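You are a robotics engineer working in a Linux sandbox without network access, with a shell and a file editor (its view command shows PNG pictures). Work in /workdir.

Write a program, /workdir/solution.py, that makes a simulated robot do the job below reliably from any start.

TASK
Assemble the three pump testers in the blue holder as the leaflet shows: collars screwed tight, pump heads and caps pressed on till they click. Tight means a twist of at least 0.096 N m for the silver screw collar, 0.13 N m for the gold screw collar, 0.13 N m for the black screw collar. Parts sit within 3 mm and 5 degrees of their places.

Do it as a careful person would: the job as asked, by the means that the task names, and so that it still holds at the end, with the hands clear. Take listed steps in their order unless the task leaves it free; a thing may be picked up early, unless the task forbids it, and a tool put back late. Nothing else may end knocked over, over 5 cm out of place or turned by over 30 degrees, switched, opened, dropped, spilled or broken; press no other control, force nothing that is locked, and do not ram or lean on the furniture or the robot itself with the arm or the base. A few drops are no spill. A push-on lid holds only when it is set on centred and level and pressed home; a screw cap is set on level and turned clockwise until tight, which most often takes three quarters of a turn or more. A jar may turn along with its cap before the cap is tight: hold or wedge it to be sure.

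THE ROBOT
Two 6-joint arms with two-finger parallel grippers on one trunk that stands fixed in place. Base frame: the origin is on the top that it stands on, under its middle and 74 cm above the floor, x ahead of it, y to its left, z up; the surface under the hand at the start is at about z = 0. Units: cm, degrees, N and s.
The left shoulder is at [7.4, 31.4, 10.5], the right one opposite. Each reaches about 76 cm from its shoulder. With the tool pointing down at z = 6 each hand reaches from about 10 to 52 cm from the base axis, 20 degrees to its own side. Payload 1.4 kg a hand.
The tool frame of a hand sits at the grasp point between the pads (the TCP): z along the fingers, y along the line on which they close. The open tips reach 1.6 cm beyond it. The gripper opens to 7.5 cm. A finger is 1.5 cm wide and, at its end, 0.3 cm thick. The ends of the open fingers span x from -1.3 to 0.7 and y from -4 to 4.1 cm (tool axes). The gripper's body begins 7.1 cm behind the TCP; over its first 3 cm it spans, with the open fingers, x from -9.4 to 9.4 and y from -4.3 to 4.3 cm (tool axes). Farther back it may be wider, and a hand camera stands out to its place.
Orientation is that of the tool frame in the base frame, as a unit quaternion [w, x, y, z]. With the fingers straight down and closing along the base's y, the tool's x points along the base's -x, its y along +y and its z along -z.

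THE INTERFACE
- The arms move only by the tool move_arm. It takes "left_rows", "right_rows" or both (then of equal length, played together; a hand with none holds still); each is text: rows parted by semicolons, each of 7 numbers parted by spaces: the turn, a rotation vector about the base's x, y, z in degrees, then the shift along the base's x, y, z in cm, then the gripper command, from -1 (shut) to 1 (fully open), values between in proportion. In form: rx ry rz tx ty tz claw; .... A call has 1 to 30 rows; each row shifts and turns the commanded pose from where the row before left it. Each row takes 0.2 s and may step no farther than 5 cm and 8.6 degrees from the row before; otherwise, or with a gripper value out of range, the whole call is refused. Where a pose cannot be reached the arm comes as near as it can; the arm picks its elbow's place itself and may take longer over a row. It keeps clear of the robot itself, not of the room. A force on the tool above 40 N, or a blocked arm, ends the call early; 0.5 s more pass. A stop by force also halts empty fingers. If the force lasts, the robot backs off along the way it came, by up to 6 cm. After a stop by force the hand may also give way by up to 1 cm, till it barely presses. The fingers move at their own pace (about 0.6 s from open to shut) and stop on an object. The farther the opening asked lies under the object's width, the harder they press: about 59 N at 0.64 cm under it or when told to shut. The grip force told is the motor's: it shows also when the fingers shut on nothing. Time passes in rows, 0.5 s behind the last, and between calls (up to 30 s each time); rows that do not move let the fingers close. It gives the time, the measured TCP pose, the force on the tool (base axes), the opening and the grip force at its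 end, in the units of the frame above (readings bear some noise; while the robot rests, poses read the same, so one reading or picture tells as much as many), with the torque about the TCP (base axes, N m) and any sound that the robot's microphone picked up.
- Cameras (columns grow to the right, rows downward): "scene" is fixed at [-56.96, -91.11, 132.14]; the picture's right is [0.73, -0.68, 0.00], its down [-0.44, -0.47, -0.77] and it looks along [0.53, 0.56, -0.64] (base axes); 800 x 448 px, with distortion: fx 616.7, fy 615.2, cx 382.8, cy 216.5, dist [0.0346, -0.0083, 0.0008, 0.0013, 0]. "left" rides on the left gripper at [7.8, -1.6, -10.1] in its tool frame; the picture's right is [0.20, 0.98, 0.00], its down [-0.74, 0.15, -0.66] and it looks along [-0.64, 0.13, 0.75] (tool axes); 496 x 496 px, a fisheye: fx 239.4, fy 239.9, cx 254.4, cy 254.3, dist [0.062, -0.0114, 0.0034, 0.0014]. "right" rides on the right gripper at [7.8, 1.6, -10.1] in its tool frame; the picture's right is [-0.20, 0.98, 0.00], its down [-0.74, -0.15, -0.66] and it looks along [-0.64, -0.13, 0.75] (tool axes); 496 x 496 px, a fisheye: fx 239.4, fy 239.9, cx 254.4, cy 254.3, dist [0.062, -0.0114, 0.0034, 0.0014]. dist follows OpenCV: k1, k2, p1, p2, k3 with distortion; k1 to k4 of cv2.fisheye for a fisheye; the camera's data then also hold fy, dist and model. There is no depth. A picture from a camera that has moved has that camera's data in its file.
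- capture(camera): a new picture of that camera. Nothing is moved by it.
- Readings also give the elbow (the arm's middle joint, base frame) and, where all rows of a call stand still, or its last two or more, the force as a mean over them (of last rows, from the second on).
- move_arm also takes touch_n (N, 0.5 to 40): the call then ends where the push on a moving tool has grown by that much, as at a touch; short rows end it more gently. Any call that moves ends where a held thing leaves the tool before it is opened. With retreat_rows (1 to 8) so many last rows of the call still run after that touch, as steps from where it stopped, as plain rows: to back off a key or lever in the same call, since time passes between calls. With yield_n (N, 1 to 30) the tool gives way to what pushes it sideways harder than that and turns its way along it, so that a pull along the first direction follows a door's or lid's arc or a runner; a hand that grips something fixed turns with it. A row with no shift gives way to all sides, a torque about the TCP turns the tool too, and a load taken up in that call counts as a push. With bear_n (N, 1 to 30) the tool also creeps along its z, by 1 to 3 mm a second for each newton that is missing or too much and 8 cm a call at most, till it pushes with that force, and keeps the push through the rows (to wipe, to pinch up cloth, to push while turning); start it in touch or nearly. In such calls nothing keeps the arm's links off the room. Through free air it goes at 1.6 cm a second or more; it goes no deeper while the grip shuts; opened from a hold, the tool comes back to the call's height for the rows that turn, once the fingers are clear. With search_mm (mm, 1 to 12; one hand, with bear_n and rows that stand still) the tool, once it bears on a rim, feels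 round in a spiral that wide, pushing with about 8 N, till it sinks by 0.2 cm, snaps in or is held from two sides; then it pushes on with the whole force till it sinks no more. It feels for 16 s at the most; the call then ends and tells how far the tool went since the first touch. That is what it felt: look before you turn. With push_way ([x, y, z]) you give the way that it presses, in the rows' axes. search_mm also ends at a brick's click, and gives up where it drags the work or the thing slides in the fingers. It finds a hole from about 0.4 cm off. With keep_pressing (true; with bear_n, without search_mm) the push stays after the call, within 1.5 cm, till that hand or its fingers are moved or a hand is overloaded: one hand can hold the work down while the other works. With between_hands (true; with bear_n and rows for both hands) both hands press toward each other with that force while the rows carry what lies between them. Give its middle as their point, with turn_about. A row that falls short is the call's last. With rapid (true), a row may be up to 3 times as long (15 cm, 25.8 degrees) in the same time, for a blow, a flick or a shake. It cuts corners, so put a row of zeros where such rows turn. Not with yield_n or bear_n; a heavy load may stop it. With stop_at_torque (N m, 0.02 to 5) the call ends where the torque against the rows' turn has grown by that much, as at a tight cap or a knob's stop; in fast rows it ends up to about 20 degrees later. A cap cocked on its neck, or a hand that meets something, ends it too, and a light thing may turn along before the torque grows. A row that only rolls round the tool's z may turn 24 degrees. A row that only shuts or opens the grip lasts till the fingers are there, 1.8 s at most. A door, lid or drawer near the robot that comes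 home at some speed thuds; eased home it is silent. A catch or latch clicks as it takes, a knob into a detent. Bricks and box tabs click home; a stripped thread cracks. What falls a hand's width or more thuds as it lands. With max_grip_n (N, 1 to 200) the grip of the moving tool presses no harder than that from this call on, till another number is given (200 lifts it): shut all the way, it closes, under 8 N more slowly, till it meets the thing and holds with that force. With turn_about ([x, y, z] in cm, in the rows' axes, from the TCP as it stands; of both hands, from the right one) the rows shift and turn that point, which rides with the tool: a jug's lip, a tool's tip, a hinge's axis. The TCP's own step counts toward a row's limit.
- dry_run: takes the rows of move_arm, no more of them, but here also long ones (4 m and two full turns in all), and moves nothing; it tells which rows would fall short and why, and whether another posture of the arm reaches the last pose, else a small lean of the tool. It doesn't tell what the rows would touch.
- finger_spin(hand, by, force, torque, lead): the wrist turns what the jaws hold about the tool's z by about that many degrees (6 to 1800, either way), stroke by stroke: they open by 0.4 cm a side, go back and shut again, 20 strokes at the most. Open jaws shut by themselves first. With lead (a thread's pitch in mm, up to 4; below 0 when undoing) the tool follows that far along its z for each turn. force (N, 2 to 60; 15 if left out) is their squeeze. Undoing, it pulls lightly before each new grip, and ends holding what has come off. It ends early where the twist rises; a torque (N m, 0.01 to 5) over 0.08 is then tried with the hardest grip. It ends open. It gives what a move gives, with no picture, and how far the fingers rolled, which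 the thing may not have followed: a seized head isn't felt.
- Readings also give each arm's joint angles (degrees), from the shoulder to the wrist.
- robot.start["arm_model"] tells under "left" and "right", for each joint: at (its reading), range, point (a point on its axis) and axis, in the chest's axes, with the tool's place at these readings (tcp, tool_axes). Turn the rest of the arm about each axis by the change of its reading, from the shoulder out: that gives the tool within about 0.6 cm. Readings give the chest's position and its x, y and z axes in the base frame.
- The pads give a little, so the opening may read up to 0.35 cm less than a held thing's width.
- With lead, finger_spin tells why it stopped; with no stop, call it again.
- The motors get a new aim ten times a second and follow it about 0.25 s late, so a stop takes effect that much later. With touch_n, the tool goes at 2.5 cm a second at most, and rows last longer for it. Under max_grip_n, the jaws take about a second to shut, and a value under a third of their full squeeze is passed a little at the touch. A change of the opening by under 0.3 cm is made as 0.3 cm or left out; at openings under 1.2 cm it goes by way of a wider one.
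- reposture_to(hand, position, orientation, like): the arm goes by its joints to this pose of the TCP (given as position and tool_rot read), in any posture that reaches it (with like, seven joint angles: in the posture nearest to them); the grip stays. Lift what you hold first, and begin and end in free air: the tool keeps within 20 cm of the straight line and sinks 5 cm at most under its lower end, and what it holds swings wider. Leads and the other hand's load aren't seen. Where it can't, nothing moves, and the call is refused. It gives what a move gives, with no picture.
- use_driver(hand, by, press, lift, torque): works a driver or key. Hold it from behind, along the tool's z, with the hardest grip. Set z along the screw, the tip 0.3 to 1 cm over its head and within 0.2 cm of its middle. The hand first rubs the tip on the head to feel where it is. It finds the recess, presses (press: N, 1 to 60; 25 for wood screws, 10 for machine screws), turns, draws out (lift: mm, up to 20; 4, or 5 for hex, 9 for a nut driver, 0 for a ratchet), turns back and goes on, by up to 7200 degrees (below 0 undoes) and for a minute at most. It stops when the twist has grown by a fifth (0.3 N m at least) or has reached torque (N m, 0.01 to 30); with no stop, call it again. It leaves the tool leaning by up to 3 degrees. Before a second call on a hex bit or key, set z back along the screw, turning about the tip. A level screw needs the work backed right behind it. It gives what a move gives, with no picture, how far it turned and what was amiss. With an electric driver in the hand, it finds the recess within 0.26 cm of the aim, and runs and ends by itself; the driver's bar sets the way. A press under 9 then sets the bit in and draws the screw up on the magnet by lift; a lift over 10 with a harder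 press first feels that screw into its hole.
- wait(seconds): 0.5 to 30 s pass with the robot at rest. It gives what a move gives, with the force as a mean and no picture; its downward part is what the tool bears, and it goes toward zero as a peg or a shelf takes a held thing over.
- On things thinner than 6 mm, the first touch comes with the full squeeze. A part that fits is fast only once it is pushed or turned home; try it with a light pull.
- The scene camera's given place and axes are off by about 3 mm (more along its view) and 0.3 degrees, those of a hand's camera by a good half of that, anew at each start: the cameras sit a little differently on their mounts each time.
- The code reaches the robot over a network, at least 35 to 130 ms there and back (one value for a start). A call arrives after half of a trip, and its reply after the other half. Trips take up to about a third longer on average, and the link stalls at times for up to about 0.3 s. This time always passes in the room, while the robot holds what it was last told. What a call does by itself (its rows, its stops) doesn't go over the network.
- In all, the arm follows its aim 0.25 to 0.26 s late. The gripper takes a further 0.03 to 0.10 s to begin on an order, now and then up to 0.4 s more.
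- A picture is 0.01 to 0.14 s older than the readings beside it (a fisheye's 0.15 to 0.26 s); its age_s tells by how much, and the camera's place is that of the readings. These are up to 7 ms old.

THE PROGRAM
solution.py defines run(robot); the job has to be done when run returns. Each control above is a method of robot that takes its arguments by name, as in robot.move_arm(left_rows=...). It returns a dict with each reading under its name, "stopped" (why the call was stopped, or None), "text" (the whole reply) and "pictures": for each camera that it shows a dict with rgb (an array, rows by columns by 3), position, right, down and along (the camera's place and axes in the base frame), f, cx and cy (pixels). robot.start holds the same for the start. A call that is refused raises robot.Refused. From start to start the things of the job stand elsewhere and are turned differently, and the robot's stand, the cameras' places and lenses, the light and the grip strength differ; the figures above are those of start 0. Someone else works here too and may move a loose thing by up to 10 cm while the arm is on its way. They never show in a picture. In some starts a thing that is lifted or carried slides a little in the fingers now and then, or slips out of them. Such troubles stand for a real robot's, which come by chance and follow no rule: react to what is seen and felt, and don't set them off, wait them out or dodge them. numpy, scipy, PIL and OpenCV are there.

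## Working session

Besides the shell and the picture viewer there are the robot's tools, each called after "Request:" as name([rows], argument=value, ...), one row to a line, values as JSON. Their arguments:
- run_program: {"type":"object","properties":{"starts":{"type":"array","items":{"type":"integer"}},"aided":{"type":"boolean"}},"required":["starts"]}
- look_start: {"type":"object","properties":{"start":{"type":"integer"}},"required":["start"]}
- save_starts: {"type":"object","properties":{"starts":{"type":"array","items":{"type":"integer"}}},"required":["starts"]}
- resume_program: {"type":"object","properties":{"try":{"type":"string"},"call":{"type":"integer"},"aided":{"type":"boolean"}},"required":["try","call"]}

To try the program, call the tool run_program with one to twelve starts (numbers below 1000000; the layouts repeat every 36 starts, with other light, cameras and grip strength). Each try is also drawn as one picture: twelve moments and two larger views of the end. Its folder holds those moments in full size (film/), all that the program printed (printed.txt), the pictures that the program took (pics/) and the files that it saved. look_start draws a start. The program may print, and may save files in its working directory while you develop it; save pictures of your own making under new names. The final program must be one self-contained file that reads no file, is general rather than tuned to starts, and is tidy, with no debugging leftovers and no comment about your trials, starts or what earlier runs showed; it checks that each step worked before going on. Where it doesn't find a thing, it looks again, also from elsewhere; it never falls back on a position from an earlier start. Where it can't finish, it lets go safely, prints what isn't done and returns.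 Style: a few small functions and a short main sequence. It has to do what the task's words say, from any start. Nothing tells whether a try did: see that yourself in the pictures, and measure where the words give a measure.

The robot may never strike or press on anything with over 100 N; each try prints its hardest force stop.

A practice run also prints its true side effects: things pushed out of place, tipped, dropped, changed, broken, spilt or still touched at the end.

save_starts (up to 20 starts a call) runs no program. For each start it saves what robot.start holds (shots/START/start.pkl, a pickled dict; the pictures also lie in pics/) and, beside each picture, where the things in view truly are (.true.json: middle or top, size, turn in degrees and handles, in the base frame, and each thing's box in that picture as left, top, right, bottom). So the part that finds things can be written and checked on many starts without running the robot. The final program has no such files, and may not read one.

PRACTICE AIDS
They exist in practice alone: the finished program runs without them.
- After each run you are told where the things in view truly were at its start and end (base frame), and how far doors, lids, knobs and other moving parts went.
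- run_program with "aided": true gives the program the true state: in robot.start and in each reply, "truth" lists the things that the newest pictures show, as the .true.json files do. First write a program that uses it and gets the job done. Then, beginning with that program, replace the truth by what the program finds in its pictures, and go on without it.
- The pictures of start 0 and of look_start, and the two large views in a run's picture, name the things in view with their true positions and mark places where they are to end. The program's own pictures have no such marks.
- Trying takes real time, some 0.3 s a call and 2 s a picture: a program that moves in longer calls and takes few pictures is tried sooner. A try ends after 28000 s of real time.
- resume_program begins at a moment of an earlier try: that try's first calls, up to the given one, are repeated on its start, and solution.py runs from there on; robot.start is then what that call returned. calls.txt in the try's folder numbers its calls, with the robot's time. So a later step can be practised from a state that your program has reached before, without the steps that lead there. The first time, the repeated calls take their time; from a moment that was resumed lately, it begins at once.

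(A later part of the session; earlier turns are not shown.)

```bash
cd /workdir; cat src/c_cell.py src/d_parts.py
```

```text
# ---------------------------------------------------------------- the work station

@dataclass(frozen=True)
class Tester:
    """Sizes of the parts of one tester, and where its pocket and its pump are."""
    bottle: str
    colour: str
    pump: str
    pocket_y: float
    rack_y: float
    width: float
    height: float
    pump_length: float
    neck: float
    collar: float
    head: float
    twist: float


TESTERS = (Tester("serum", "silver", "short", 8.5, 25, 3.0, 8.2, 9.9, 1.8, 2.45, 1.5, 0.096),
           Tester("foundation", "gold", "medium", 0.0, 37, 3.5, 9.2, 10.9, 2.1, 2.75, 1.65, 0.13),
           Tester("cleanser", "black", "long", -8.5, 31, 4.2, 10.6, 12.3, 2.4, 3.05, 1.8, 0.13))

# The holder's frame lies on the table under its middle pocket; the pump rack is bolted beside it.
HOLDER_TOP, POCKET_FLOOR, RACK_X, RACK_TOP = 3.3, 0.6, 6.4, 10.7
HOLDER_FACE = (-4.83, 3.61, -13.02, 13.02)
HOLDER_MARKS = np.vstack([outline(rectangle(*HOLDER_FACE, HOLDER_TOP), (14, 40, 14, 40))] + [
    outline(rectangle(-s, s, t.pocket_y - s, t.pocket_y + s, HOLDER_TOP), [7] * 4, -1)
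    for t in TESTERS for s in [t.width / 2 + 0.04]])
HOLDER_CORNERS = grid(HOLDER_FACE[:2], HOLDER_FACE[2:], (POCKET_FLOOR, HOLDER_TOP))
LEAN = turn(1, 30 * DEG)
LEAFLET = [Solid(vec(7.6, 0, 13.2), vec(0.3, 21, 15.3), 0, LEAN), box((0, -21, 0), (19.3, 21, 0.4)),
           box((9, -13, 0), (17, 13, 14))]
STATION = [box((-4.87, -13, 0), (3.66, 13, HOLDER_TOP)), box((-4.87, -15.3, 0), (3.66, 15.3, 0.3)),
           box((-3.6, -14.9, 0), (2.4, 14.9, 0.8)), box((4.3, 21.4, 9.5), (8.5, 40.6, RACK_TOP)),
           box((4.4, 21.9, 0), (8.4, 22.8, 10)), box((4.4, 39.2, 0), (8.4, 40.1, 10)),
           box((4.1, 19.7, 0), (8.6, 42.3, 0.3)), box((5.6, 20, 0), (7.2, 42, 0.8)),
           Solid(vec(21.1, 23, 13.2), vec(0.3, 21, 15.3), 0, LEAN.T), box((9.3, 2, 0), (28.6, 44, 0.25))]
STATION += [Solid(vec(16.2, y, 10), vec(1.8, 0.3, 10.6), 0, turn(1, 0.26)) for y in (10.4, 35.6)]
IRONING_BOARD = [box((-10, 60.5, 0), (28, 120, 14.5)), box((-4, 76, 0), (30, 88, 29))]
TABLE_PATCHES = (21, 0, 99), (2, 0, 15), (2, 70, 25), (2, -70, 25)  # near edge, middle and half width
PARKED = vec(55, -42, 120, 55, 90, 0) * DEG


class Cell:
    """What the robot knows: its arms, the holder's pose, the leaflet and the parts."""

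    def __init__(self, robot):
        self.robot = robot
        self.arms = [Arm(robot, name) for name in SIDE]
        self.holder, self.leaflet, self.parts, self.views = None, None, [], []
        self.unknown_height = 11  # how high things whose place is not known may stand on the table

    def frame(self, holder=None):
        x, y, yaw = self.holder if holder is None else holder
        return vec(x, y, 0), turn(2, yaw)

    def furniture(self, arm=None):
        """What stands fixed, but for the arm's own column; a leaflet not found yet counts wherever it may be."""
        solids = ROBOT_SOLIDS + [solid.moved(*self.frame()) for solid in STATION + IRONING_BOARD]
        solids += [post(*other.shoulder[:2], 5, 0.5 if other is arm else 14) for other in self.arms]
        leaflets = [self.leaflet] if self.leaflet is not None else [vec(34.5, self.holder[1] - y, 0) for y in (20, 29)]
        return solids + [solid.moved(*self.frame(leaflet)) for leaflet in leaflets for solid in LEAFLET]

    def solids(self, arm, without=()):
        """All that an arm has to keep clear of; the other arm counts as parked."""
        other = self.arms[arm is self.arms[0]]
        centres, radii = arm_balls(other.shoulder, parked(other)[None], vec(-1, 0, -6, 11)[None])
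        balls = [post(*c[:2], r, c[2] + r, c[2] - r) for c, r in zip(centres[0, ::2], radii[::2])]
        unknown = [box((x, y - w, 0), (70, y + w, self.unknown_height)) for x, y, w in TABLE_PATCHES if self.unknown_height]
        return self.furniture(arm) + unknown + self.part_solids([arm.part, *without]) + balls

    def part_solids(self, without=()):
        return [solid for part in self.parts if part.p is not None and part not in without for solid in part.solids()]

    def go(self, arm, p, R):
        """Parks the other arm and takes this one to a pose."""
        self.park(self.arms[arm is self.arms[0]])
        arm.travel(p, R, self.solids(arm))

    def park(self, arm):
        if np.abs(arm.joints() - parked(arm)).max() > 8 * DEG:
            arm.travel(*forward(arm.shoulder, parked(arm)), self.solids(arm))


def parked(arm):
    return PARKED * vec(arm.side, 1, 1, 1, 1, 1)


def top_view(view, image, xs, ys, z):
    """An image as seen from above on the level plane z; rows go with x and columns with y."""
    return sample(image, view.project(np.stack(np.broadcast_arrays(xs[:, None], ys, z), -1)))


def find_holder(cell):
    """Leans the arms back, which lifts them off the table, and looks round for the holder's blue top."""
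    xs, ys = np.arange(10, 50, 0.25), np.arange(-55, 55, 0.25)
    blue = np.zeros((len(xs), len(ys)), np.float32)
    for arm in cell.arms:
        arm.swing(arm.aim - vec(0, 28, 0, 0, 0, 0) * DEG)
    for bearing in (-40, -10, 20):
        for arm in cell.arms:
            arm.swing(vec(bearing * arm.side, -42, 120, 55, 90, 0) * DEG)
            view = arm.look()
            blue = np.maximum(blue, top_view(view, np.float32(blueness(view.rgb) > 0.08), xs, ys, 2.6))
        cover = cv2.blur(blue, (104, 36))
        i, j = np.unravel_index(cv2.GaussianBlur(cover, (0, 0), 3).argmax(), cover.shape)
        if cover[i, j] > 0.6:
            cell.holder = vec(xs[i] + 0.6, ys[j], 0)
            for arm in cell.arms:
                arm.swing(parked(arm))
            return
    raise Trouble("the blue holder is not to be seen")


def in_camera(marks, R, t):
    return (marks - np.array([t, np.zeros(3), np.zeros(3)])) @ R


def nudged(view, x):
    return view.R @ exp(x[:3]), view.t + x[3:]


def fit_blue_patch(cell, view, sigma):
    """Nudges a view's pose till the holder's outline covers the blue patch in the picture."""
    p, R = cell.frame()
    _, labels, stats, middles = cv2.connectedComponentsWithStats(np.uint8(cv2.blur(blueness(view.rgb), (3, 3)) > 0.1))
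    if len(stats) < 2:
        return np.zeros(6)
    best = 1 + np.argmax(stats[1:, 4] / (1 + (norm(middles[1:] - view.project(p + 3 * UP)) / 50) ** 2))
    border = max(cv2.findContours(np.uint8(labels == best), cv2.RETR_EXTERNAL, cv2.CHAIN_APPROX_NONE)[0], key=len)
    rays = view.rays(border[::4, 0])

    def outside(x):
        Rc, t = nudged(view, x)
        corners = unit((HOLDER_CORNERS @ R.T + p - t) @ Rc)
        hull = corners[cv2.convexHull(np.float32(corners[:, :2] / corners[:, 2:]), returnPoints=False)[:, 0]]
        sides = unit(np.cross(hull, np.roll(hull, 1, 0)))
        return 120 * (rays @ (sides.T * np.sign(sides @ corners.mean(0)))).min(1)

    x = np.zeros(6)
    for robust in (20, 5, 1):
        x = solve(outside, x, sigma, np.zeros(6), robust, 5)[0]
    return x


def fit_holder(cell, view, sigma, x=np.zeros(6), reaches=(4, 2.5, 2.5)):
    """Nudges a view's pose onto the edges of the holder's top; gives the nudge and the edge points that fit."""
    p, R = cell.frame()
    marks = HOLDER_MARKS @ R.T + np.array([p, np.zeros(3), np.zeros(3)])
    marks = marks[visible(view, marks[:, 0], cell.part_solids())]
    if len(marks) < 30:
        return x, []
    for reach in reaches:
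        at, normal = edge_normals(view, in_camera(marks, *nudged(view, x)))
        colours = profiles(view.rgb, at, normal, reach)
        top = np.median(colours[:, -8:], 1)
        change = norm(colours - top[:, None])
        offset, strength = steepest((change[:, :-6] - change[:, 6:])[:, 5:-5], reach)
        good = (strength > 4) & (blueness(top) > 0.08)
        edges = np.c_[(marks[:, 0] - p) @ R, at + offset[:, None] * normal, normal][good]
        x = solve(lambda x: edge_misses(view, *nudged(view, x), edges, (p, R)) / 0.4,
                  x, sigma, np.zeros(6), reach / 2.5, 3)[0]
    return x, edges[np.abs(edge_misses(view, *nudged(view, x), edges, (p, R))) < 0.6]


def edge_misses(view, Rc, t, edges, frame):
    """Pixels by which points of a thing miss their edges; rows of `edges` are (point, pixel, normal)."""
    seen = view.lens((edges[:, :3] @ frame[1].T + frame[0] - t) @ Rc)
    return ((seen - edges[:, 3:5]) * edges[:, 5:]).sum(1)


def behind(solids, eye, points):
    """Which points are hidden from an eye by solids."""
    line = points[None] if eye is None else eye + np.linspace(0.1, 0.97, 40)[:, None, None] * (points - eye)
    hidden = np.zeros(len(points), bool)
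    for solid in solids:
        hidden |= (solid.distance(line) < 0.15).any(0)
    return hidden


def past_hand(arm, width, X):
    """Which points (in the frame of the arm's camera) are in the picture and not behind the hand."""
    t, M = arm.camera_mount()
    balls = hand_balls(arm.side, width)[len(BOOM):]
    centres = (balls[:, :3] - t) @ M
    apart = np.arccos(np.clip(unit(X) @ unit(centres).T, -1, 1)) - np.arcsin(balls[:, 3] / norm(centres))
    framed = (unit(X)[..., 2] > 0.45) & (np.abs(unit(X)[..., :2]).max(-1) < 0.815)
    return framed & ((apart > 0.015) | (norm(X)[..., None] < norm(centres) - balls[:, 3])).all(-1)


def visible(view, points, hiding):
    return past_hand(view.arm, view.width, (points - view.t) @ view.R) & ~behind(hiding, view.t, points)


def matching_rays(views):
    """Rows (i, j, ray in view i, ray in view j) for the features that pairs of views share."""
    features, rows = [], [np.zeros((0, 8))]
    for view in views:
        grey = cv2.cvtColor(np.uint8(view.rgb), cv2.COLOR_RGB2GRAY)
        points, looks = cv2.SIFT_create(600, contrastThreshold=0.02).detectAndCompute(grey, None)
        rays = view.rays(np.array([point.pt for point in points]) - 0.25)
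        clear = past_hand(view.arm, view.width, 60 * rays)
        features.append((rays[clear], unit(looks[clear])))
    for i, j in combinations(range(len(views)), 2):
        unlike = 1 - features[i][1] @ features[j][1].T
        best, second = np.partition(unlike, 1, 1)[:, :2].T
        a, b = features[i][0], features[j][0][unlike.argmin(1)]
        u, v = a @ views[i].R.T, b @ views[j].R.T
        good = (best < 0.56 * second) & (np.abs(skew(u, v, views[i].t - views[j].t)) < 1.5 * DEG) & ((u * v).sum(1) > 0.7)
        if good.sum() >= 4:
            rows.append(np.c_[np.tile([i, j], (len(a), 1)), a, b][good][:40])
    return np.vstack(rows)


def skew(u, v, baseline):
    """The angle by which rays from two eyes miss each other."""
    a, b = np.cross(unit(baseline), u), np.cross(unit(baseline), v)
    return (a * v).sum(1) / np.sqrt((a * a + b * b).sum(1) + 1e-9)


def calibrate(cell, matches=np.zeros((0, 8))):
    """Fits both arms' calibrations and the holder's pose to its edges and to matching features."""
    motors = np.array([view.motors for view in cell.views])
    i, j = matches[:, :2].T.astype(int)

    def cameras(x):
        Rc, t = np.zeros((len(motors), 3, 3)), np.zeros((len(motors), 3))
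        for arm, calibration in zip(cell.arms, x[3:].reshape(2, -1)):
            own = np.array([view.arm is arm for view in cell.views])
            Rc[own], t[own] = arm.camera(motors[own], calibration)
        return Rc, t

    def misses(x):
        Rc, t = cameras(x)
        u, v = (np.einsum("nij,nj->ni", Rc[k], ray) for k, ray in ((i, matches[:, 2:5]), (j, matches[:, 5:])))
        return np.concatenate([skew(u, v, t[i] - t[j]) / (0.3 * DEG)] + [
            edge_misses(view, Rc[k], t[k], view.edges[::3], cell.frame(x[:3])) / 1.2
            for k, view in enumerate(cell.views) if len(view.edges)])

    x = np.r_[cell.holder, cell.arms[0].calibration, cell.arms[1].calibration]
    sigma = np.r_[2, 2, 0.3 * DEG, CALIBRATION_SIGMA, CALIBRATION_SIGMA]
    for robust in (30, 4, 1):
        x = solve(misses, x, sigma, np.r_[x[:2], 0, CALIBRATION_MEAN, CALIBRATION_MEAN], robust, 2)[0]
    cell.holder = x[:3]
    for arm, calibration in zip(cell.arms, x[3:].reshape(2, -1)):
        arm.calibration = calibration
    for view, Rc, t in zip(cell.views, *cameras(x)):
        view.R, view.t = Rc, t


def sight_holder(cell, view):
    """Finds the holder's edges in a picture taken from a pose that may be well off."""
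    sigma = np.repeat([3 * DEG, 1.2], 3)
    fits = [fit_holder(cell, view, sigma, x, (8, 5, 3, 2.5, 2.5))[1] for x in (np.zeros(6), fit_blue_patch(cell, view, sigma))]
    edges = max(fits, key=len)
    view.edges = edges if len(edges) >= 120 else []
    return len(view.edges) > 0


def viewpoints(cell, arm, margin, useful):
    """Free tool poses at random for which `useful` holds, with the poses of the camera there."""
    r, bearing, z, yaw, tilt = RANDOM.uniform((14, -1.75, 13, -1.7, -0.1), (60, 1.75, 36, 1.7, 1.2), (40000, 5)).T
    p = np.c_[r * np.cos(bearing), r * np.sin(bearing), z] + arm.shoulder * vec(1, 1, 0)
    R = attitude(bearing + yaw, tilt)
    t, M = arm.camera_mount()
    poses = p, R, R @ M, p + R @ t
    kept = np.flatnonzero(arm.slack(inverse(arm.shoulder, p, R)) > 3 * DEG)
    kept = kept[useful(poses[2][kept], poses[3][kept])][:1200]
    kept = kept[arm.room(p[kept], R[kept], arm.hand(), cell.solids(arm)) > margin]
    return [values[kept] for values in poses]


def calibrate_arm(cell, arm, wanted=6):
    """Looks at the holder from postures as unlike each other as can be."""
    centre, axes = cell.frame()
    corners = HOLDER_CORNERS[1::2] @ axes.T + centre

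    def shows_holder(Rc, t):
        rays = unit((corners - t[:, None]) @ Rc)
        return ((rays[..., 2] > 0.58) & (rays[..., 1] < -0.13)).all(1) & (t[:, 2] > 0.5 * norm(t - centre))

    p, R, _, t = viewpoints(cell, arm, 3.4, shows_holder)
    distance = norm(t - centre)
    q = inverse(arm.shoulder, p, R) * vec(1, 1, 1, 1, 1, 0.6)
    novelty, seen = np.full(len(q), 1.5), 0
    for _ in range(2 * wanted if len(q) else 0):
        i = np.argmax(novelty - 0.03 * distance)
        novelty = np.minimum(novelty, norm(q - q[i]))
        cell.go(arm, p[i], R[i])
        cell.views.append(arm.look())
        if sight_holder(cell, cell.views[-1]):
            seen += 1
            calibrate(cell)
        if seen == wanted:
            break
    if seen < 3:
        raise Trouble(f"the {arm.name} camera cannot make out the holder")


def table_points(cell, arm):
    """Points all over the arm's half of the table."""
    points = grid(np.arange(2, 52, 3.0), cell.holder[1] + np.arange(-57, 56, 3.0), [1.0])
    return points[points[:, 1] * arm.side > -4]


def sight(arm, Rc, t, points):
    """How well points show (0 to 1) from poses of an arm's camera, if only its hand is in the way."""
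    X = (points - t[:, None]) @ Rc
    rays = unit(X)
    clear = (rays[..., 1] < -0.12) & (rays[..., 2] > 0.52) & (np.abs(rays[..., :2]).max(-1) < 0.8)
    return clear * np.clip((t[:, None, 2] / norm(X) - 0.35) * 3, 0, 1) * np.clip((62 - norm(X)) / 25, 0, 1)


def survey(cell, arm, points, views):
    """Adds to the views till they show the points well from two sides, as far as the arm can."""
    fixed = cell.furniture() + cell.part_solids()
    points = points[~behind(fixed, None, points)]
    p, R, Rc, t = viewpoints(cell, arm, 2.6, lambda Rc, t: sight(arm, Rc, t, points[::9]).sum(1) > 0.5)
    quality = sight(arm, Rc, t, points)
    for _ in range(8 if len(p) else 0):
        need = np.full(len(points), 2.2)
        for view in views:
            need -= sight(view.arm, view.R[None], view.t[None], points)[0] * ~behind(fixed, view.t, points)
        apart = np.min([norm(t - view.t) for view in views], 0, initial=10) / 10
        gain = np.minimum(quality, np.maximum(need, 0)) @ np.maximum(need, 0) * apart
        i = np.argmax(gain)
        if gain[i] < 0.015 * len(points):
            break
        quality[i] = 0
        cell.go(arm, p[i], R[i])
        views.append(arm.look())


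# ---------------------------------------------------------------- the parts

KINDS = ("bottle", "pump", "collar", "head", "cap")
NECK_HEIGHT, FLANGE = 1.7, 0.15


def circle(radius, z):
    """Points round a level circle, with its directions there."""
    R = turn(2, np.linspace(0, 2 * np.pi, int(8 * radius) + 8, endpoint=False))
    return np.stack([radius * R[..., 0] + z * UP, R[..., 1]], 1)


@dataclass(eq=False)
class Part:
    """A part with its pose: z runs up its axis from its seat, x points to its label or nozzle."""
    kind: str
    tester: Tester
    p: np.ndarray = None
    R: np.ndarray = None
    sureness: float = 0.0  # how sure it is which way the labels or the open end face
    last_seen: np.ndarray = None
    fell: bool = False
    done: bool = False

    def __str__(self):
        return f"{self.tester.bottle} {self.kind}"

    def sections(self):
        """Rows (radius, bottom, top) up the axis; a bottle's first is square."""
        t = self.tester
        return {"bottle": [(t.width / 2, 0, t.height - NECK_HEIGHT), (t.neck / 2, t.height - NECK_HEIGHT, t.height)],
                "pump": [(0.15, 2.7 - t.pump_length, -2), (0.5, -2, 0), (t.neck / 2 - 0.05, 0, FLANGE),
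                         (0.57, FLANGE, 1.5), (0.25, 1.5, 2.7)],
                "collar": [(t.collar / 2 + 0.15, 0, 0.5), (t.collar / 2, 0.5, 1.8)],
                "head": [(t.head / 2, 0, 1.6)],
                "cap": [(t.collar / 2 + 0.22, 0, 5)]}[self.kind]

    def rings(self):
        """Rows (radius, height) of the circles that show on it besides its sections' rims."""
        t, r = self.tester, self.sections()[0][0]
        return {"bottle": [(t.neck / 2 - 0.33, t.height)], "collar": [(0.66, 1.8)],
                "cap": [(r, 0.95), (r - 0.27, 5)]}.get(self.kind, [])

    @property
    def middle(self):
        return self.p + self.R[:, 2] * (self.sections()[0][1] + self.sections()[-1][2]) / 2

    @property
    def on_table(self):
        return self.middle[2] < (self.tester.height / 2 + 0.3 if self.kind == "bottle" else 3)

    def covers(self, points, margin):
        """Which points (in its own frame) lie within it, or less than a margin outside."""
        inside = np.zeros(points.shape[:-1], bool)
        for k, (r, foot, top) in enumerate(self.sections()):
            out = np.abs(points[..., :2]).max(-1) if (self.kind, k) == ("bottle", 0) else norm(points[..., :2])
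            inside |= (out < r + margin) & (points[..., 2] > foot - margin) & (points[..., 2] < top + margin)
        return inside

    def marks(self, eye):
        """Points on the edges that it shows to an eye, and the directions of these edges."""
        eye = (eye - self.p) @ self.R
        rows = [circle(r, z) for r, z in self.rings()]
        for k, (r, foot, top) in enumerate(self.sections()):
            heights = np.linspace(foot, top, int(2 * (top - foot)) + 3)[1:-1]
            if (self.kind, k) == ("bottle", 0):
                rows += [outline(rectangle(-r, r, -r, r, z), [6] * 4)[:, :2] for z in (foot, top)]
                sides = grid((0.05 - r, r - 0.05), (0.05 - r, r - 0.05))
            else:
                rows += [circle(r, foot), circle(r, top)]
                a = np.arctan2(eye[1], eye[0]) + vec(-1, 1) * np.arccos(min(r / norm(eye[:2]), 1))
                sides = r * np.c_[np.cos(a), np.sin(a)]
            rows.append([((*side, z), UP) for side in sides for z in heights])
        points, ways = np.vstack(rows).transpose(1, 0, 2)
        rays = points + np.geomspace(0.1, 9, 14)[:, None, None] * unit(eye - points)
        shown = ~self.covers(rays, -0.02).any(0)
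        return points[shown] @ self.R.T + self.p, ways[shown] @ self.R.T

    def patches(self, eye):
        """Its paints, each with points that show this paint to an eye."""
        t, r = self.tester, self.sections()[0][0]
        rings = {"bottle": [(t.bottle, 0.6 * r, 1), (t.bottle, 0.4 * r, t.height - 1.2)],
                 "pump": [(t.colour, 0.3, 0.8), ("silver", 0.3, -1)],
                 "collar": [(t.colour, 0.65 * r, 0.6), (t.colour, 0.8 * r, 1.6)],
                 "head": [(t.colour, 0.45 * r, 0.6), (t.colour, 0.45 * r, 1.4)],
                 "cap": [(t.colour, r, 0.45), ("silver", 0.6 * r, 2.7)]}[self.kind]
        for paint, radius, z in rings:
            ring = circle(radius, 0)[:, 0] @ self.R.T
            facing = ring[np.argsort(ring @ (self.p - eye))[:7]] if radius == r else ring
            yield paint, self.p + self.R[:, 2] * z + facing

    def stances(self, upset):
        """The ways in which it may rest on the table: as it was laid out, or after a fall."""
        lying = list(turn(2, np.arange(0, 360, 20) * DEG) @ turn(1, np.pi / 2))
        standing = list(turn(2, np.arange(0, 90, 15) * DEG)) if self.kind == "bottle" else [np.eye(3)]
        if not upset:
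            return lying if self.kind == "cap" else standing
        return lying + {"bottle": standing, "pump": []}.get(self.kind, standing + [turn(0, np.pi)])

    def resting(self, spot, R):
        """A copy that rests with its middle over a spot on the table."""
        sections = np.array(self.sections())
        foot, top = sections[0, 1], sections[-1, 2]
        height = (top - foot) / 2 if abs(R[2, 2]) > 0.5 else sections[:, 0].max()
        return Part(self.kind, self.tester, vec(*spot[:2], height) - R[:, 2] * (foot + top) / 2, R)

    def go(self, other):
        self.p, self.R = other.p, other.R

    def lost(self, why, fell=False):
        """Forgets its pose; gives the trouble to raise."""
        self.last_seen, self.fell, self.sureness, self.p = self.middle, fell, 0.0, None
        return Trouble(f"the {self} {why}")

    def placed(self, p, R):
        """A copy, taken from one frame into another."""
        return Part(self.kind, self.tester, p + R @ self.p, R @ self.R)

    def moved(self, motion):
        """A copy, shifted and turned about its middle."""
        R = exp(motion[3:])
        return Part(self.kind, self.tester, self.middle + motion[:3] + R @ (self.p - self.middle), R @ self.R)

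    def solids(self):
        solids = [post(0, 0, r, top, foot) for r, foot, top in self.sections()]
        if self.kind == "bottle":
            solids[0] = Solid(solids[0].centre, solids[0].half + solids[0].radius * vec(1, 1, 0))
        return [solid.moved(self.p, self.R) for solid in solids]

    def balls(self):
        """Balls (x, y, z, radius) that cover it."""
        wide = 1.3 if self.kind == "bottle" else 1
        return np.array([(*self.p + self.R[:, 2] * z, r * wide) for r, foot, top in self.sections()
                         for z in np.linspace(foot + 0.6 * r, top - 0.3 * r, int((top - foot) / 1.2) + 1)])

    def grasps(self):
        """Rows (height, width, twist) of the places where fingers can hold it; the first serves for seating it."""
        t, wide = self.tester, 2 * self.sections()[0][0]
        return {"bottle": [(t.height - 3.2, wide, 0), (t.height - 0.8, t.neck, 0)], "pump": [(1.1, 1.14, 0)],
                "collar": [(1.3, t.collar, 0)], "head": [(1.1, wide, 0)],
                "cap": [(3.6, wide, 0), (2, wide, 0), (2.5, 5, np.pi / 2)]}[self.kind]

    def seated(self, cell):
        """A copy at its place in the finished tester."""
        t = self.tester
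        mouth = POCKET_FLOOR + t.height
        z = {"bottle": POCKET_FLOOR, "pump": mouth, "collar": mouth - 1.3, "head": mouth + 1.8, "cap": mouth - 0.9}[self.kind]
        p, R = cell.frame()
        return Part(self.kind, t, p + R @ vec(0, t.pocket_y, z), R)

    @property
    def rise(self):
        """How far above this place it is clear of what holds it."""
        seated = {"bottle": 5, "pump": self.tester.pump_length - 1.2, "collar": 5.3, "head": 2.4, "cap": 5.8}[self.kind]
        return 4 if self.on_table and self.kind != "bottle" else seated

    def racked(self, cell):
        """A copy of a pump at its place in the rack."""
        p, R = cell.frame()
        return Part(self.kind, self.tester, p + R @ vec(RACK_X, self.tester.rack_y, RACK_TOP), R)
```

```bash
cd /workdir; cat src/e_sight.py src/f_plan.py
```

```text
# ---------------------------------------------------------------- seeing the parts

# Shades (see below) of the bottles, of the metal and plastic parts and of the holder, less those of the wood.
PAINTS = {"serum": (-0.8, -1.05, -1.6), "foundation": (-0.2, 0.5, -0.15), "cleanser": (-0.3, -1.4, 0.8),
          "silver": (-0.15, -0.7, -0.17), "gold": (-0.45, 1.5, 0.63), "black": (-1.2, -0.75, -0.22),
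          "wood": (-0.1, 0, 0), "blue": (-0.7, -2.9, -0.2)}
PAINT_SPREAD = vec(0.4, 0.4, 0.22)
MOTIONS = np.eye(6)


def shades(rgb):
    """Brightness, redness over blueness, and greenness, on a logarithmic scale."""
    return np.log(rgb + 8) @ np.float32([[1, 9, -7], [1, 0, 14], [1, -9, -7]]) / 3


def edge_field(view):
    """How sharply an edge stands out at each pixel, as a vector at twice the edge's angle."""
    if view.field is None:
        image = cv2.GaussianBlur(shades(view.rgb) * np.float32([1, 0.4, 0.3]), (0, 0), 0.7)
        gx, gy = (cv2.Scharr(image, cv2.CV_32F, *order) / 32 for order in ((1, 0), (0, 1)))
        energy = cv2.GaussianBlur((gx * gx + gy * gy).sum(2), (0, 0), 2.5) + 0.025 ** 2
        view.field = np.dstack([(gy * gy - gx * gx).sum(2), -2 * (gx * gy).sum(2)]) / energy[..., None]
    return view.field


def wood_shade(view):
    if view.wood is None:
        seen = shades(view.rgb[10:300:5, ::5]).reshape(-1, 3)
        wooden = seen[(seen[:, 1] > 0.9) & (seen[:, 0] > 3.8)]
        view.wood = np.median(wooden, 0) if len(wooden) > 60 else vec(4.9, 1.3, 0.2)
    return view.wood


def edge_fit(part, view, motions, hiding=()):
    """How well the part's edges agree with a picture after each small motion (shift, turn)."""
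    points, ways = part.marks(view.t)
    shown = visible(view, points, hiding)
    if shown.sum() < 8:
        return np.zeros(len(motions))
    points, ways = points[shown], ways[shown]
    way = unit(view.project(points + 0.01 * ways) - view.project(points))
    doubled = np.c_[way[:, 0] ** 2 - way[:, 1] ** 2, 2 * way[:, 0] * way[:, 1]]
    moved = (points - part.middle) @ exp(motions[:, 3:]).transpose(0, 2, 1) + part.middle + motions[:, None, :3]
    fits = np.tanh(0.6 * (sample(edge_field(view), view.project(moved)) * doubled).sum(-1))
    return fits.sum(1) / max(len(points), len(shown) / 2)


def fit(part, view, ranges, steps, hiding=()):
    """The part moved, by up to the given motions either way, to where it fits a picture best; and how well."""
    ranges = np.array(ranges)
    for _ in range(3):
        motions = grid(*[np.linspace(-1, 1, n) for n in steps]) @ ranges
        scores = edge_fit(part, view, motions, hiding)
        part = part.moved(motions[scores.argmax()])
        ranges, steps = ranges * 1.5 / (np.array(steps)[:, None] - 1), [5] * len(steps)
    return part, scores.max()


def paint_share(view, paint, points):
    seen = shades(sample(view.rgb, view.project(points))) - wood_shade(view)
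    likeness = 1 / (1 + norm((seen[:, None] - list(PAINTS.values())) / PAINT_SPREAD) ** 2) ** 2
    return np.mean(likeness[:, list(PAINTS).index(paint)] / likeness.sum(1))


def paint_fit(part, view):
    """How well a picture shows the part's own colours at its place, and wood beside it (0 to 1)."""
    own = np.prod([paint_share(view, *patch) ** 0.5 for patch in part.patches(view.t)])
    ring = circle(part.sections()[0][0] + 1.2, 0)[:, 0] + part.middle * vec(1, 1, 0)
    return own * (0.65 + 0.35 * paint_share(view, "wood", ring[np.argsort(norm(ring - view.t))[:len(ring) // 2]]))


def label_evidence(bottle, view, hiding):
    """How much a picture speaks for the labels, with their red strips, being on the bottle's x faces."""
    r, evidence = bottle.tester.width / 2, 0.0
    strips = grid(bottle.tester.height - 4.6 + vec(-0.4, 0, 0.4, 1.3), np.linspace(0.7 - r, r - 0.7, 7), [r])[:, ::-1]
    for k, R in enumerate(bottle.R @ turn(2, np.arange(4) * np.pi / 2)):
        points = strips @ R.T + bottle.p
        facing = unit(view.t - points[10]) @ R[:, 0]
        if facing > 0.2 and visible(view, points, hiding).mean() > 0.8:
            red, green, _ = np.log(sample(view.rgb, view.project(points)) + 8).T
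            redness = np.median((red - green).reshape(4, 7), 1)
            evidence += (-1) ** k * facing * np.clip((redness[:3].max() - redness[3] - 0.2) / 0.15, -1, 2)
    return evidence


def band_evidence(cap, view, hiding):
    """How much a picture speaks for the band round the cap's open end being where its pose has it."""
    ring = circle(cap.sections()[0][0], 0)[:, 0] @ cap.R.T
    facing = ring[np.argsort(ring @ (cap.p - view.t))[:7]]
    points = cap.p + facing + vec(0.55, 1.5, 3.5, 4.45)[:, None, None] * cap.R[:, 2]
    if visible(view, points.reshape(-1, 3), hiding).mean() < 0.9:
        return 0.0
    steps = np.minimum(norm(np.diff(shades(sample(view.rgb, view.project(points))), axis=0)), 0.8).mean(1)
    return 8 * (steps[0] - steps[2]) * norm(np.cross(unit(view.t - cap.middle), cap.R[:, 2])) ** 4


def orient(cell, part, views):
    """Settles which faces of a bottle bear the labels, or which end of a cap is open."""
    test = {"bottle": label_evidence, "cap": band_evidence}.get(part.kind)
    hiding, evidence = cell.furniture() + cell.part_solids([part]), min(part.sureness, 1.5)
    for view in best_views(views, part.middle, hiding, 8) if test else ():
        seen, score = fit(part, view, 0.6 * MOTIONS[:2], (9, 9), hiding)
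        evidence += test(seen, view, hiding) * np.clip(3 * score, 0, 1) * 25 / norm(view.t - part.p)
    if evidence < 0:
        part.go(part.moved(np.r_[0, 0, 0, part.R[:, 2] * np.pi / 2 if part.kind == "bottle" else part.R[:, 0] * np.pi]))
    part.sureness = abs(evidence)


def oddness(views, xs, ys):
    """A map of how unlike bare wood the table looks in all pictures that show it."""
    points = np.stack(np.broadcast_arrays(xs[:, None], ys, 0.9), -1)
    total, weight = np.zeros((2, len(xs), len(ys)))
    for view in views:
        seen = shades(sample(cv2.GaussianBlur(view.rgb, (0, 0), 0.8), view.project(points)))
        wooden = np.float32(norm((seen - wood_shade(view)) / vec(0.55, 0.6, 0.3)) < 1)[..., None]
        around = cv2.blur(seen * wooden, (31, 31)) / (cv2.blur(wooden, (31, 31))[..., None] + 1e-6)
        quality = sight(view.arm, view.R[None], view.t[None], points.reshape(-1, 3)).reshape(total.shape)
        total += quality * np.log(cv2.blur(np.minimum(norm(seen - around), 0.6), (3, 3)) + 0.02)
        weight += quality
    return np.float32(np.exp(total / (weight + 1e-9)) * (weight > 0.05))


def table_map(cell, views):
    xs, ys = np.arange(2, 56, 0.25), cell.holder[1] + np.arange(-58, 57, 0.25)
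    return oddness(views, xs, ys), grid(xs, ys, [0.3]).reshape(len(xs), len(ys), 3)


def find_leaflet(cell):
    """Fits the leaflet's foot to where the bare wood ends."""
    odd, points = table_map(cell, cell.views)
    poses = grid(np.arange(2, 20, 0.4), np.arange(-30, -17, 0.5), np.arange(-10, 10, 1) * DEG) + cell.holder
    width = np.arange(-20.8, 21, 1.3)

    def level(xs, ys):
        at = grid(xs, ys, [0]) @ turn(2, -poses[:, 2]) + poses[:, None] * vec(1, 1, 0)
        return np.minimum(sample(odd, 4 * (at - points[0, 0])[..., 1::-1]), 0.3).mean(1)

    cell.leaflet = poses[np.argmax(2 * level((-0.7, 1), width) - level([-2.3], width) - 0.15 * level((0, 2), (-22.5, 22.5)))]


def odd_spots(cell, views, known):
    """Places on the table where something lies that is none of the known solids."""
    odd, points = table_map(cell, views)
    taken = np.min([solid.distance(points) for solid in known], 0) < 0.9
    odd[taken] = 0.05
    blobs = cv2.GaussianBlur(odd, (0, 0), 2) + cv2.GaussianBlur(odd, (0, 0), 5) - 1.5 * cv2.GaussianBlur(odd, (0, 0), 11)
    peaks = (blobs == maximum_filter(blobs, 15)) & (blobs > 0.1) & ~taken
    return points[peaks][np.argsort(-blobs[peaks])][:45]


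def best_views(views, point, hiding, count=5):
    worth = [sight(view.arm, view.R[None], view.t[None], point[None])[0, 0] / norm(view.t - point) for view in views]
    ranked = (views[i] for i in np.argsort(worth)[::-1] if worth[i] > 0)
    return list(islice((view for view in ranked if not behind(hiding, view.t, point[None])[0]), count))


def weigh(part, views, reach):
    """The part shifted to where it fits several pictures best, each with some slack; and how well."""
    offsets = np.arange(-reach, reach + 0.01, 0.25)
    motions = grid(offsets, offsets) @ MOTIONS[:2]
    slack = 0.25 * norm(motions[:, None] - motions) ** 2
    fits = np.array([edge_fit(part, view, motions) - slack for view in views])
    weights = [1 / norm(view.t - part.p) for view in views]
    scores = np.average(fits.max(2), 0, weights)
    best = scores.argmax()
    paints = [paint_fit(part.moved(motions[i]), view) for i, view in zip(fits[:, best].argmax(1), views)]
    return part.moved(motions[best]), (scores[best] + 0.45 * np.average(paints, 0, weights)) * (1 - 0.3 / len(views))


def recognise(part, spot, views, stances):
    """The best pose for a part near a spot on the table, and its score."""
    guesses = [part.resting(spot, R) for R in stances]
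    if np.mean([paint_share(view, *list(guesses[0].patches(view.t))[1]) for view in views]) < 0.12:
        return None, 0.0
    best = max((weigh(guess, views[:3], 1.5) for guess in guesses), key=lambda found: found[1])[0]
    turns = (-10, -5, 0, 5, 10) if part.kind == "bottle" or abs(best.R[2, 2]) < 0.5 else (0,)
    return max((weigh(best.moved(MOTIONS[5] * a * DEG), views, 1) for a in turns), key=lambda found: found[1])


def find_parts(cell, parts, views, upset=False):
    """Gives poses to those parts that the pictures show on the table."""
    known, found, places = cell.furniture() + cell.part_solids(parts), [], []
    for spot in odd_spots(cell, views, known):
        near = best_views(views, spot + UP, known)
        found += [(*recognise(part, spot, near, part.stances(upset)), part) for part in parts if near]
    found = [entry for entry in found if entry[1] > 0.25 and not behind(known, None, entry[0].middle[None])[0]]
    for guess, score, part in sorted(found, key=lambda entry: -entry[1]):
        place = next((place for place in places if norm(guess.middle - next(iter(place.values()))[0].middle) < 3), None)
        if place is None:
            places.append(place := {})
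        place.setdefault(part, (guess, score))
    scores = np.array([[place.get(part, (None, 0))[1] for place in places] for part in parts])
    for i, j in zip(*linear_sum_assignment(scores, maximize=True)):
        if scores[i, j] > 0.36:
            parts[i].go(places[j][parts[i]][0])
            orient(cell, parts[i], views)


# ---------------------------------------------------------------- planning grasps

SPINS = np.arange(0, 360, 15) * DEG
PITCHES = np.arange(-125, 126, 5) * DEG
BEST_PITCH = {"bottle": 15, "pump": 30, "collar": 15, "head": 15, "cap": 55}
PLAY = 1.2  # how much wider than a part the fingers open


@dataclass
class Move:
    """One carry: the arm, its hold on the part where it lies, and the part's next place."""
    arm: Arm
    grasp: tuple
    pitch: float
    spin: float
    goal: Part
    score: float


def tool_pose(part, grasp, spin, pitch):
    """The tool's pose when it holds a part."""
    R = part.R @ attitude(spin, pitch) @ turn(2, grasp[2])
    return part.p + part.R[:, 2] * grasp[0] - R @ GRIP, R


def hold_room(cell, arm, part, p, R, width, rise, more=()):
    """How safe tool poses on a part are (0 to 1), from its place up to a height above it."""
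    rises = 0, rise / 2, rise
    stack = [other for other in cell.parts if other.tester is part.tester and (
        other.kind == part.kind or other.p is not None and norm((other.p - part.p)[:2]) < 1)]
    hand, solids = hand_balls(arm.side, width + PLAY), cell.solids(arm, stack) + list(more)
    hand = hand[hand[:, 3] > 0.46] if part.kind == "pump" else hand
    slack = np.min([arm.slack(inverse(arm.shoulder, p + UP * z, R)) for z in (-0.5, *rises)], 0)
    score = np.minimum(0.3 + slack / (9 * DEG), 1) * (slack > 0)
    for z in rises:
        left = score > 0
        score[left] = np.minimum(score[left], (arm.room(p[left] + UP * z, R[left], hand, solids) + 0.25) / 1.65)
    return np.maximum(score, 0)


def hold_scores(cell, part, more=()):
    """How good each hold (arm, grasp, spin, pitch) on a part is, for taking it from its place or setting it there."""
    spin, pitch = grid(SPINS, PITCHES).T
    best = BEST_PITCH[part.kind] * DEG
    scores = np.zeros((2, len(part.grasps()), len(spin)))
    for (a, arm), (g, grasp) in product(enumerate(cell.arms), enumerate(part.grasps())):
        p, R = tool_pose(part, grasp, spin, pitch)
        fits = (np.abs(R[:, 2, 1]) < 0.3) & (R[:, 2, 2] < 0.05) & (part.on_table or g == 0)
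        fits &= np.cos(4 * spin) > 0.99 if (part.kind, g) == ("bottle", 0) else True
        fits &= np.abs(np.sin(pitch)) > 0.999 if grasp[2] else True
        fits &= np.abs(pitch - 20 * DEG) < 16 * DEG if part.kind == "collar" and not part.on_table else True
        if part.on_table:
            liking = (0.7 - 0.3 * R[:, 2, 2]) * (1 - np.abs(R[:, 2, 1])) * (1 - 0.15 * g)
        else:
            liking = np.maximum(1 - 0.7 * np.abs(pitch - best), 0.6 - 0.4 * np.abs(pitch + best))
        if fits.any():
            room = hold_room(cell, arm, part, p[fits], R[fits], grasp[1], part.rise, more)
            scores[a, g, fits] = room * np.maximum(liking[fits], 0)
    return scores.reshape(2, -1, len(SPINS), len(PITCHES))


def best_move(cell, here, there, goal):
    """The move with the best hold that suits two places. A standing round part may arrive spun any way."""
    apart = np.subtract.outer(SPINS, SPINS)[..., None]
    alike = np.cos(2 * apart) > 0.99 if goal.kind == "bottle" else np.ones(apart.shape)
    here, there = here[:, :, :, None], there[:, :, None]
    both = (0.8 * np.minimum(here, there) + 0.2 * here * there) * alike
    arm, grasp, spin, _, pitch = np.unravel_index(both.argmax(), both.shape)
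    return Move(cell.arms[arm], goal.grasps()[grasp], PITCHES[pitch], SPINS[spin], goal, both.max())


def free_spots(cell, part, count=45):
    """Copies of a part that rest on the bare table, well away from all else."""
    spots = RANDOM.uniform((16, cell.holder[1] - 45, 1), (40, cell.holder[1] + 45, 1), (60 * count, 3))
    room = np.min([solid.distance(spots) for solid in cell.furniture() + cell.part_solids([part])], 0)
    stances = [part.R, part.R, np.eye(3)] + [turn(1, np.pi / 2)] * int(part.R[2, 2] < -0.5)
    spots = spots[np.argsort(-np.minimum(room, 7.5), kind="stable")][:count]
    return [part.resting(spot, turn(2, RANDOM.uniform(0, 2 * np.pi)) @ stances[k % len(stances)])
            for k, spot in enumerate(spots)]


def direct_move(cell, part):
    seat = part.seated(cell)
    return best_move(cell, hold_scores(cell, part), hold_scores(cell, seat), seat)


def relay_move(cell, part, more=()):
    """The best move to a spot on the table from which the part is easier to seat."""
    seat, moves = part.seated(cell), []
    here, there = hold_scores(cell, part), hold_scores(cell, seat)
    for spot in free_spots(cell, part):
        at = hold_scores(cell, spot, more)
        moves.append(best_move(cell, here, at, spot))
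        onward = best_move(cell, at, there, seat).score + 0.05 * at.max()
        moves[-1].score = 0.5 * min(moves[-1].score, onward) + 0.1 * moves[-1].score * onward
    return max(moves, key=lambda move: move.score)


def choose(cell, parts):
    """Of the parts of one step, the one that is best taken next, and its move."""
    options = [(part, direct_move(cell, part)) for part in parts]
    if max(move.score for _, move in options) < 0.42:
        options += [(part, relay_move(cell, part)) for part in parts if part.kind != "pump"]
    part, move = max(options, key=lambda option: option[1].score)
    if move.score <= 0:
        raise Trouble(f"no way to take hold of the {part}")
    return part, move


def hemmed_in(cell):
    """A small part that is better moved out of its corner before the testers stand in the way, and that move."""
    testers = [solid for part in cell.parts for solid in part.seated(cell).solids()]
    for part in cell.parts:
        if part.kind != "bottle" and part.p is not None and part.on_table:
            later = hold_scores(cell, part, testers).max()
            if later < 0.4 and hold_scores(cell, part).max() > later + 0.12:
                return part, relay_move(cell, part, testers)
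    return None


def placing(cell, arm, goal):
    """The best way for the arm to bring the part that it holds to a goal: its score, and the goal spun to suit."""
    spun = goal.R @ turn(2, SPINS[::12] if goal.kind == "bottle" else SPINS)
    R = spun @ arm.held.R.T
    p = goal.p - R @ arm.held.p
    way = np.nan_to_num(norm(inverse(arm.shoulder, p, R) - arm.joints()))
    scores = hold_room(cell, arm, goal, p, R, arm.width, goal.rise) * (1 - 0.04 * way) * (1 - np.abs(R[:, 2, 1]))
    return scores.max(), Part(goal.kind, goal.tester, goal.p, spun[scores.argmax()])
```

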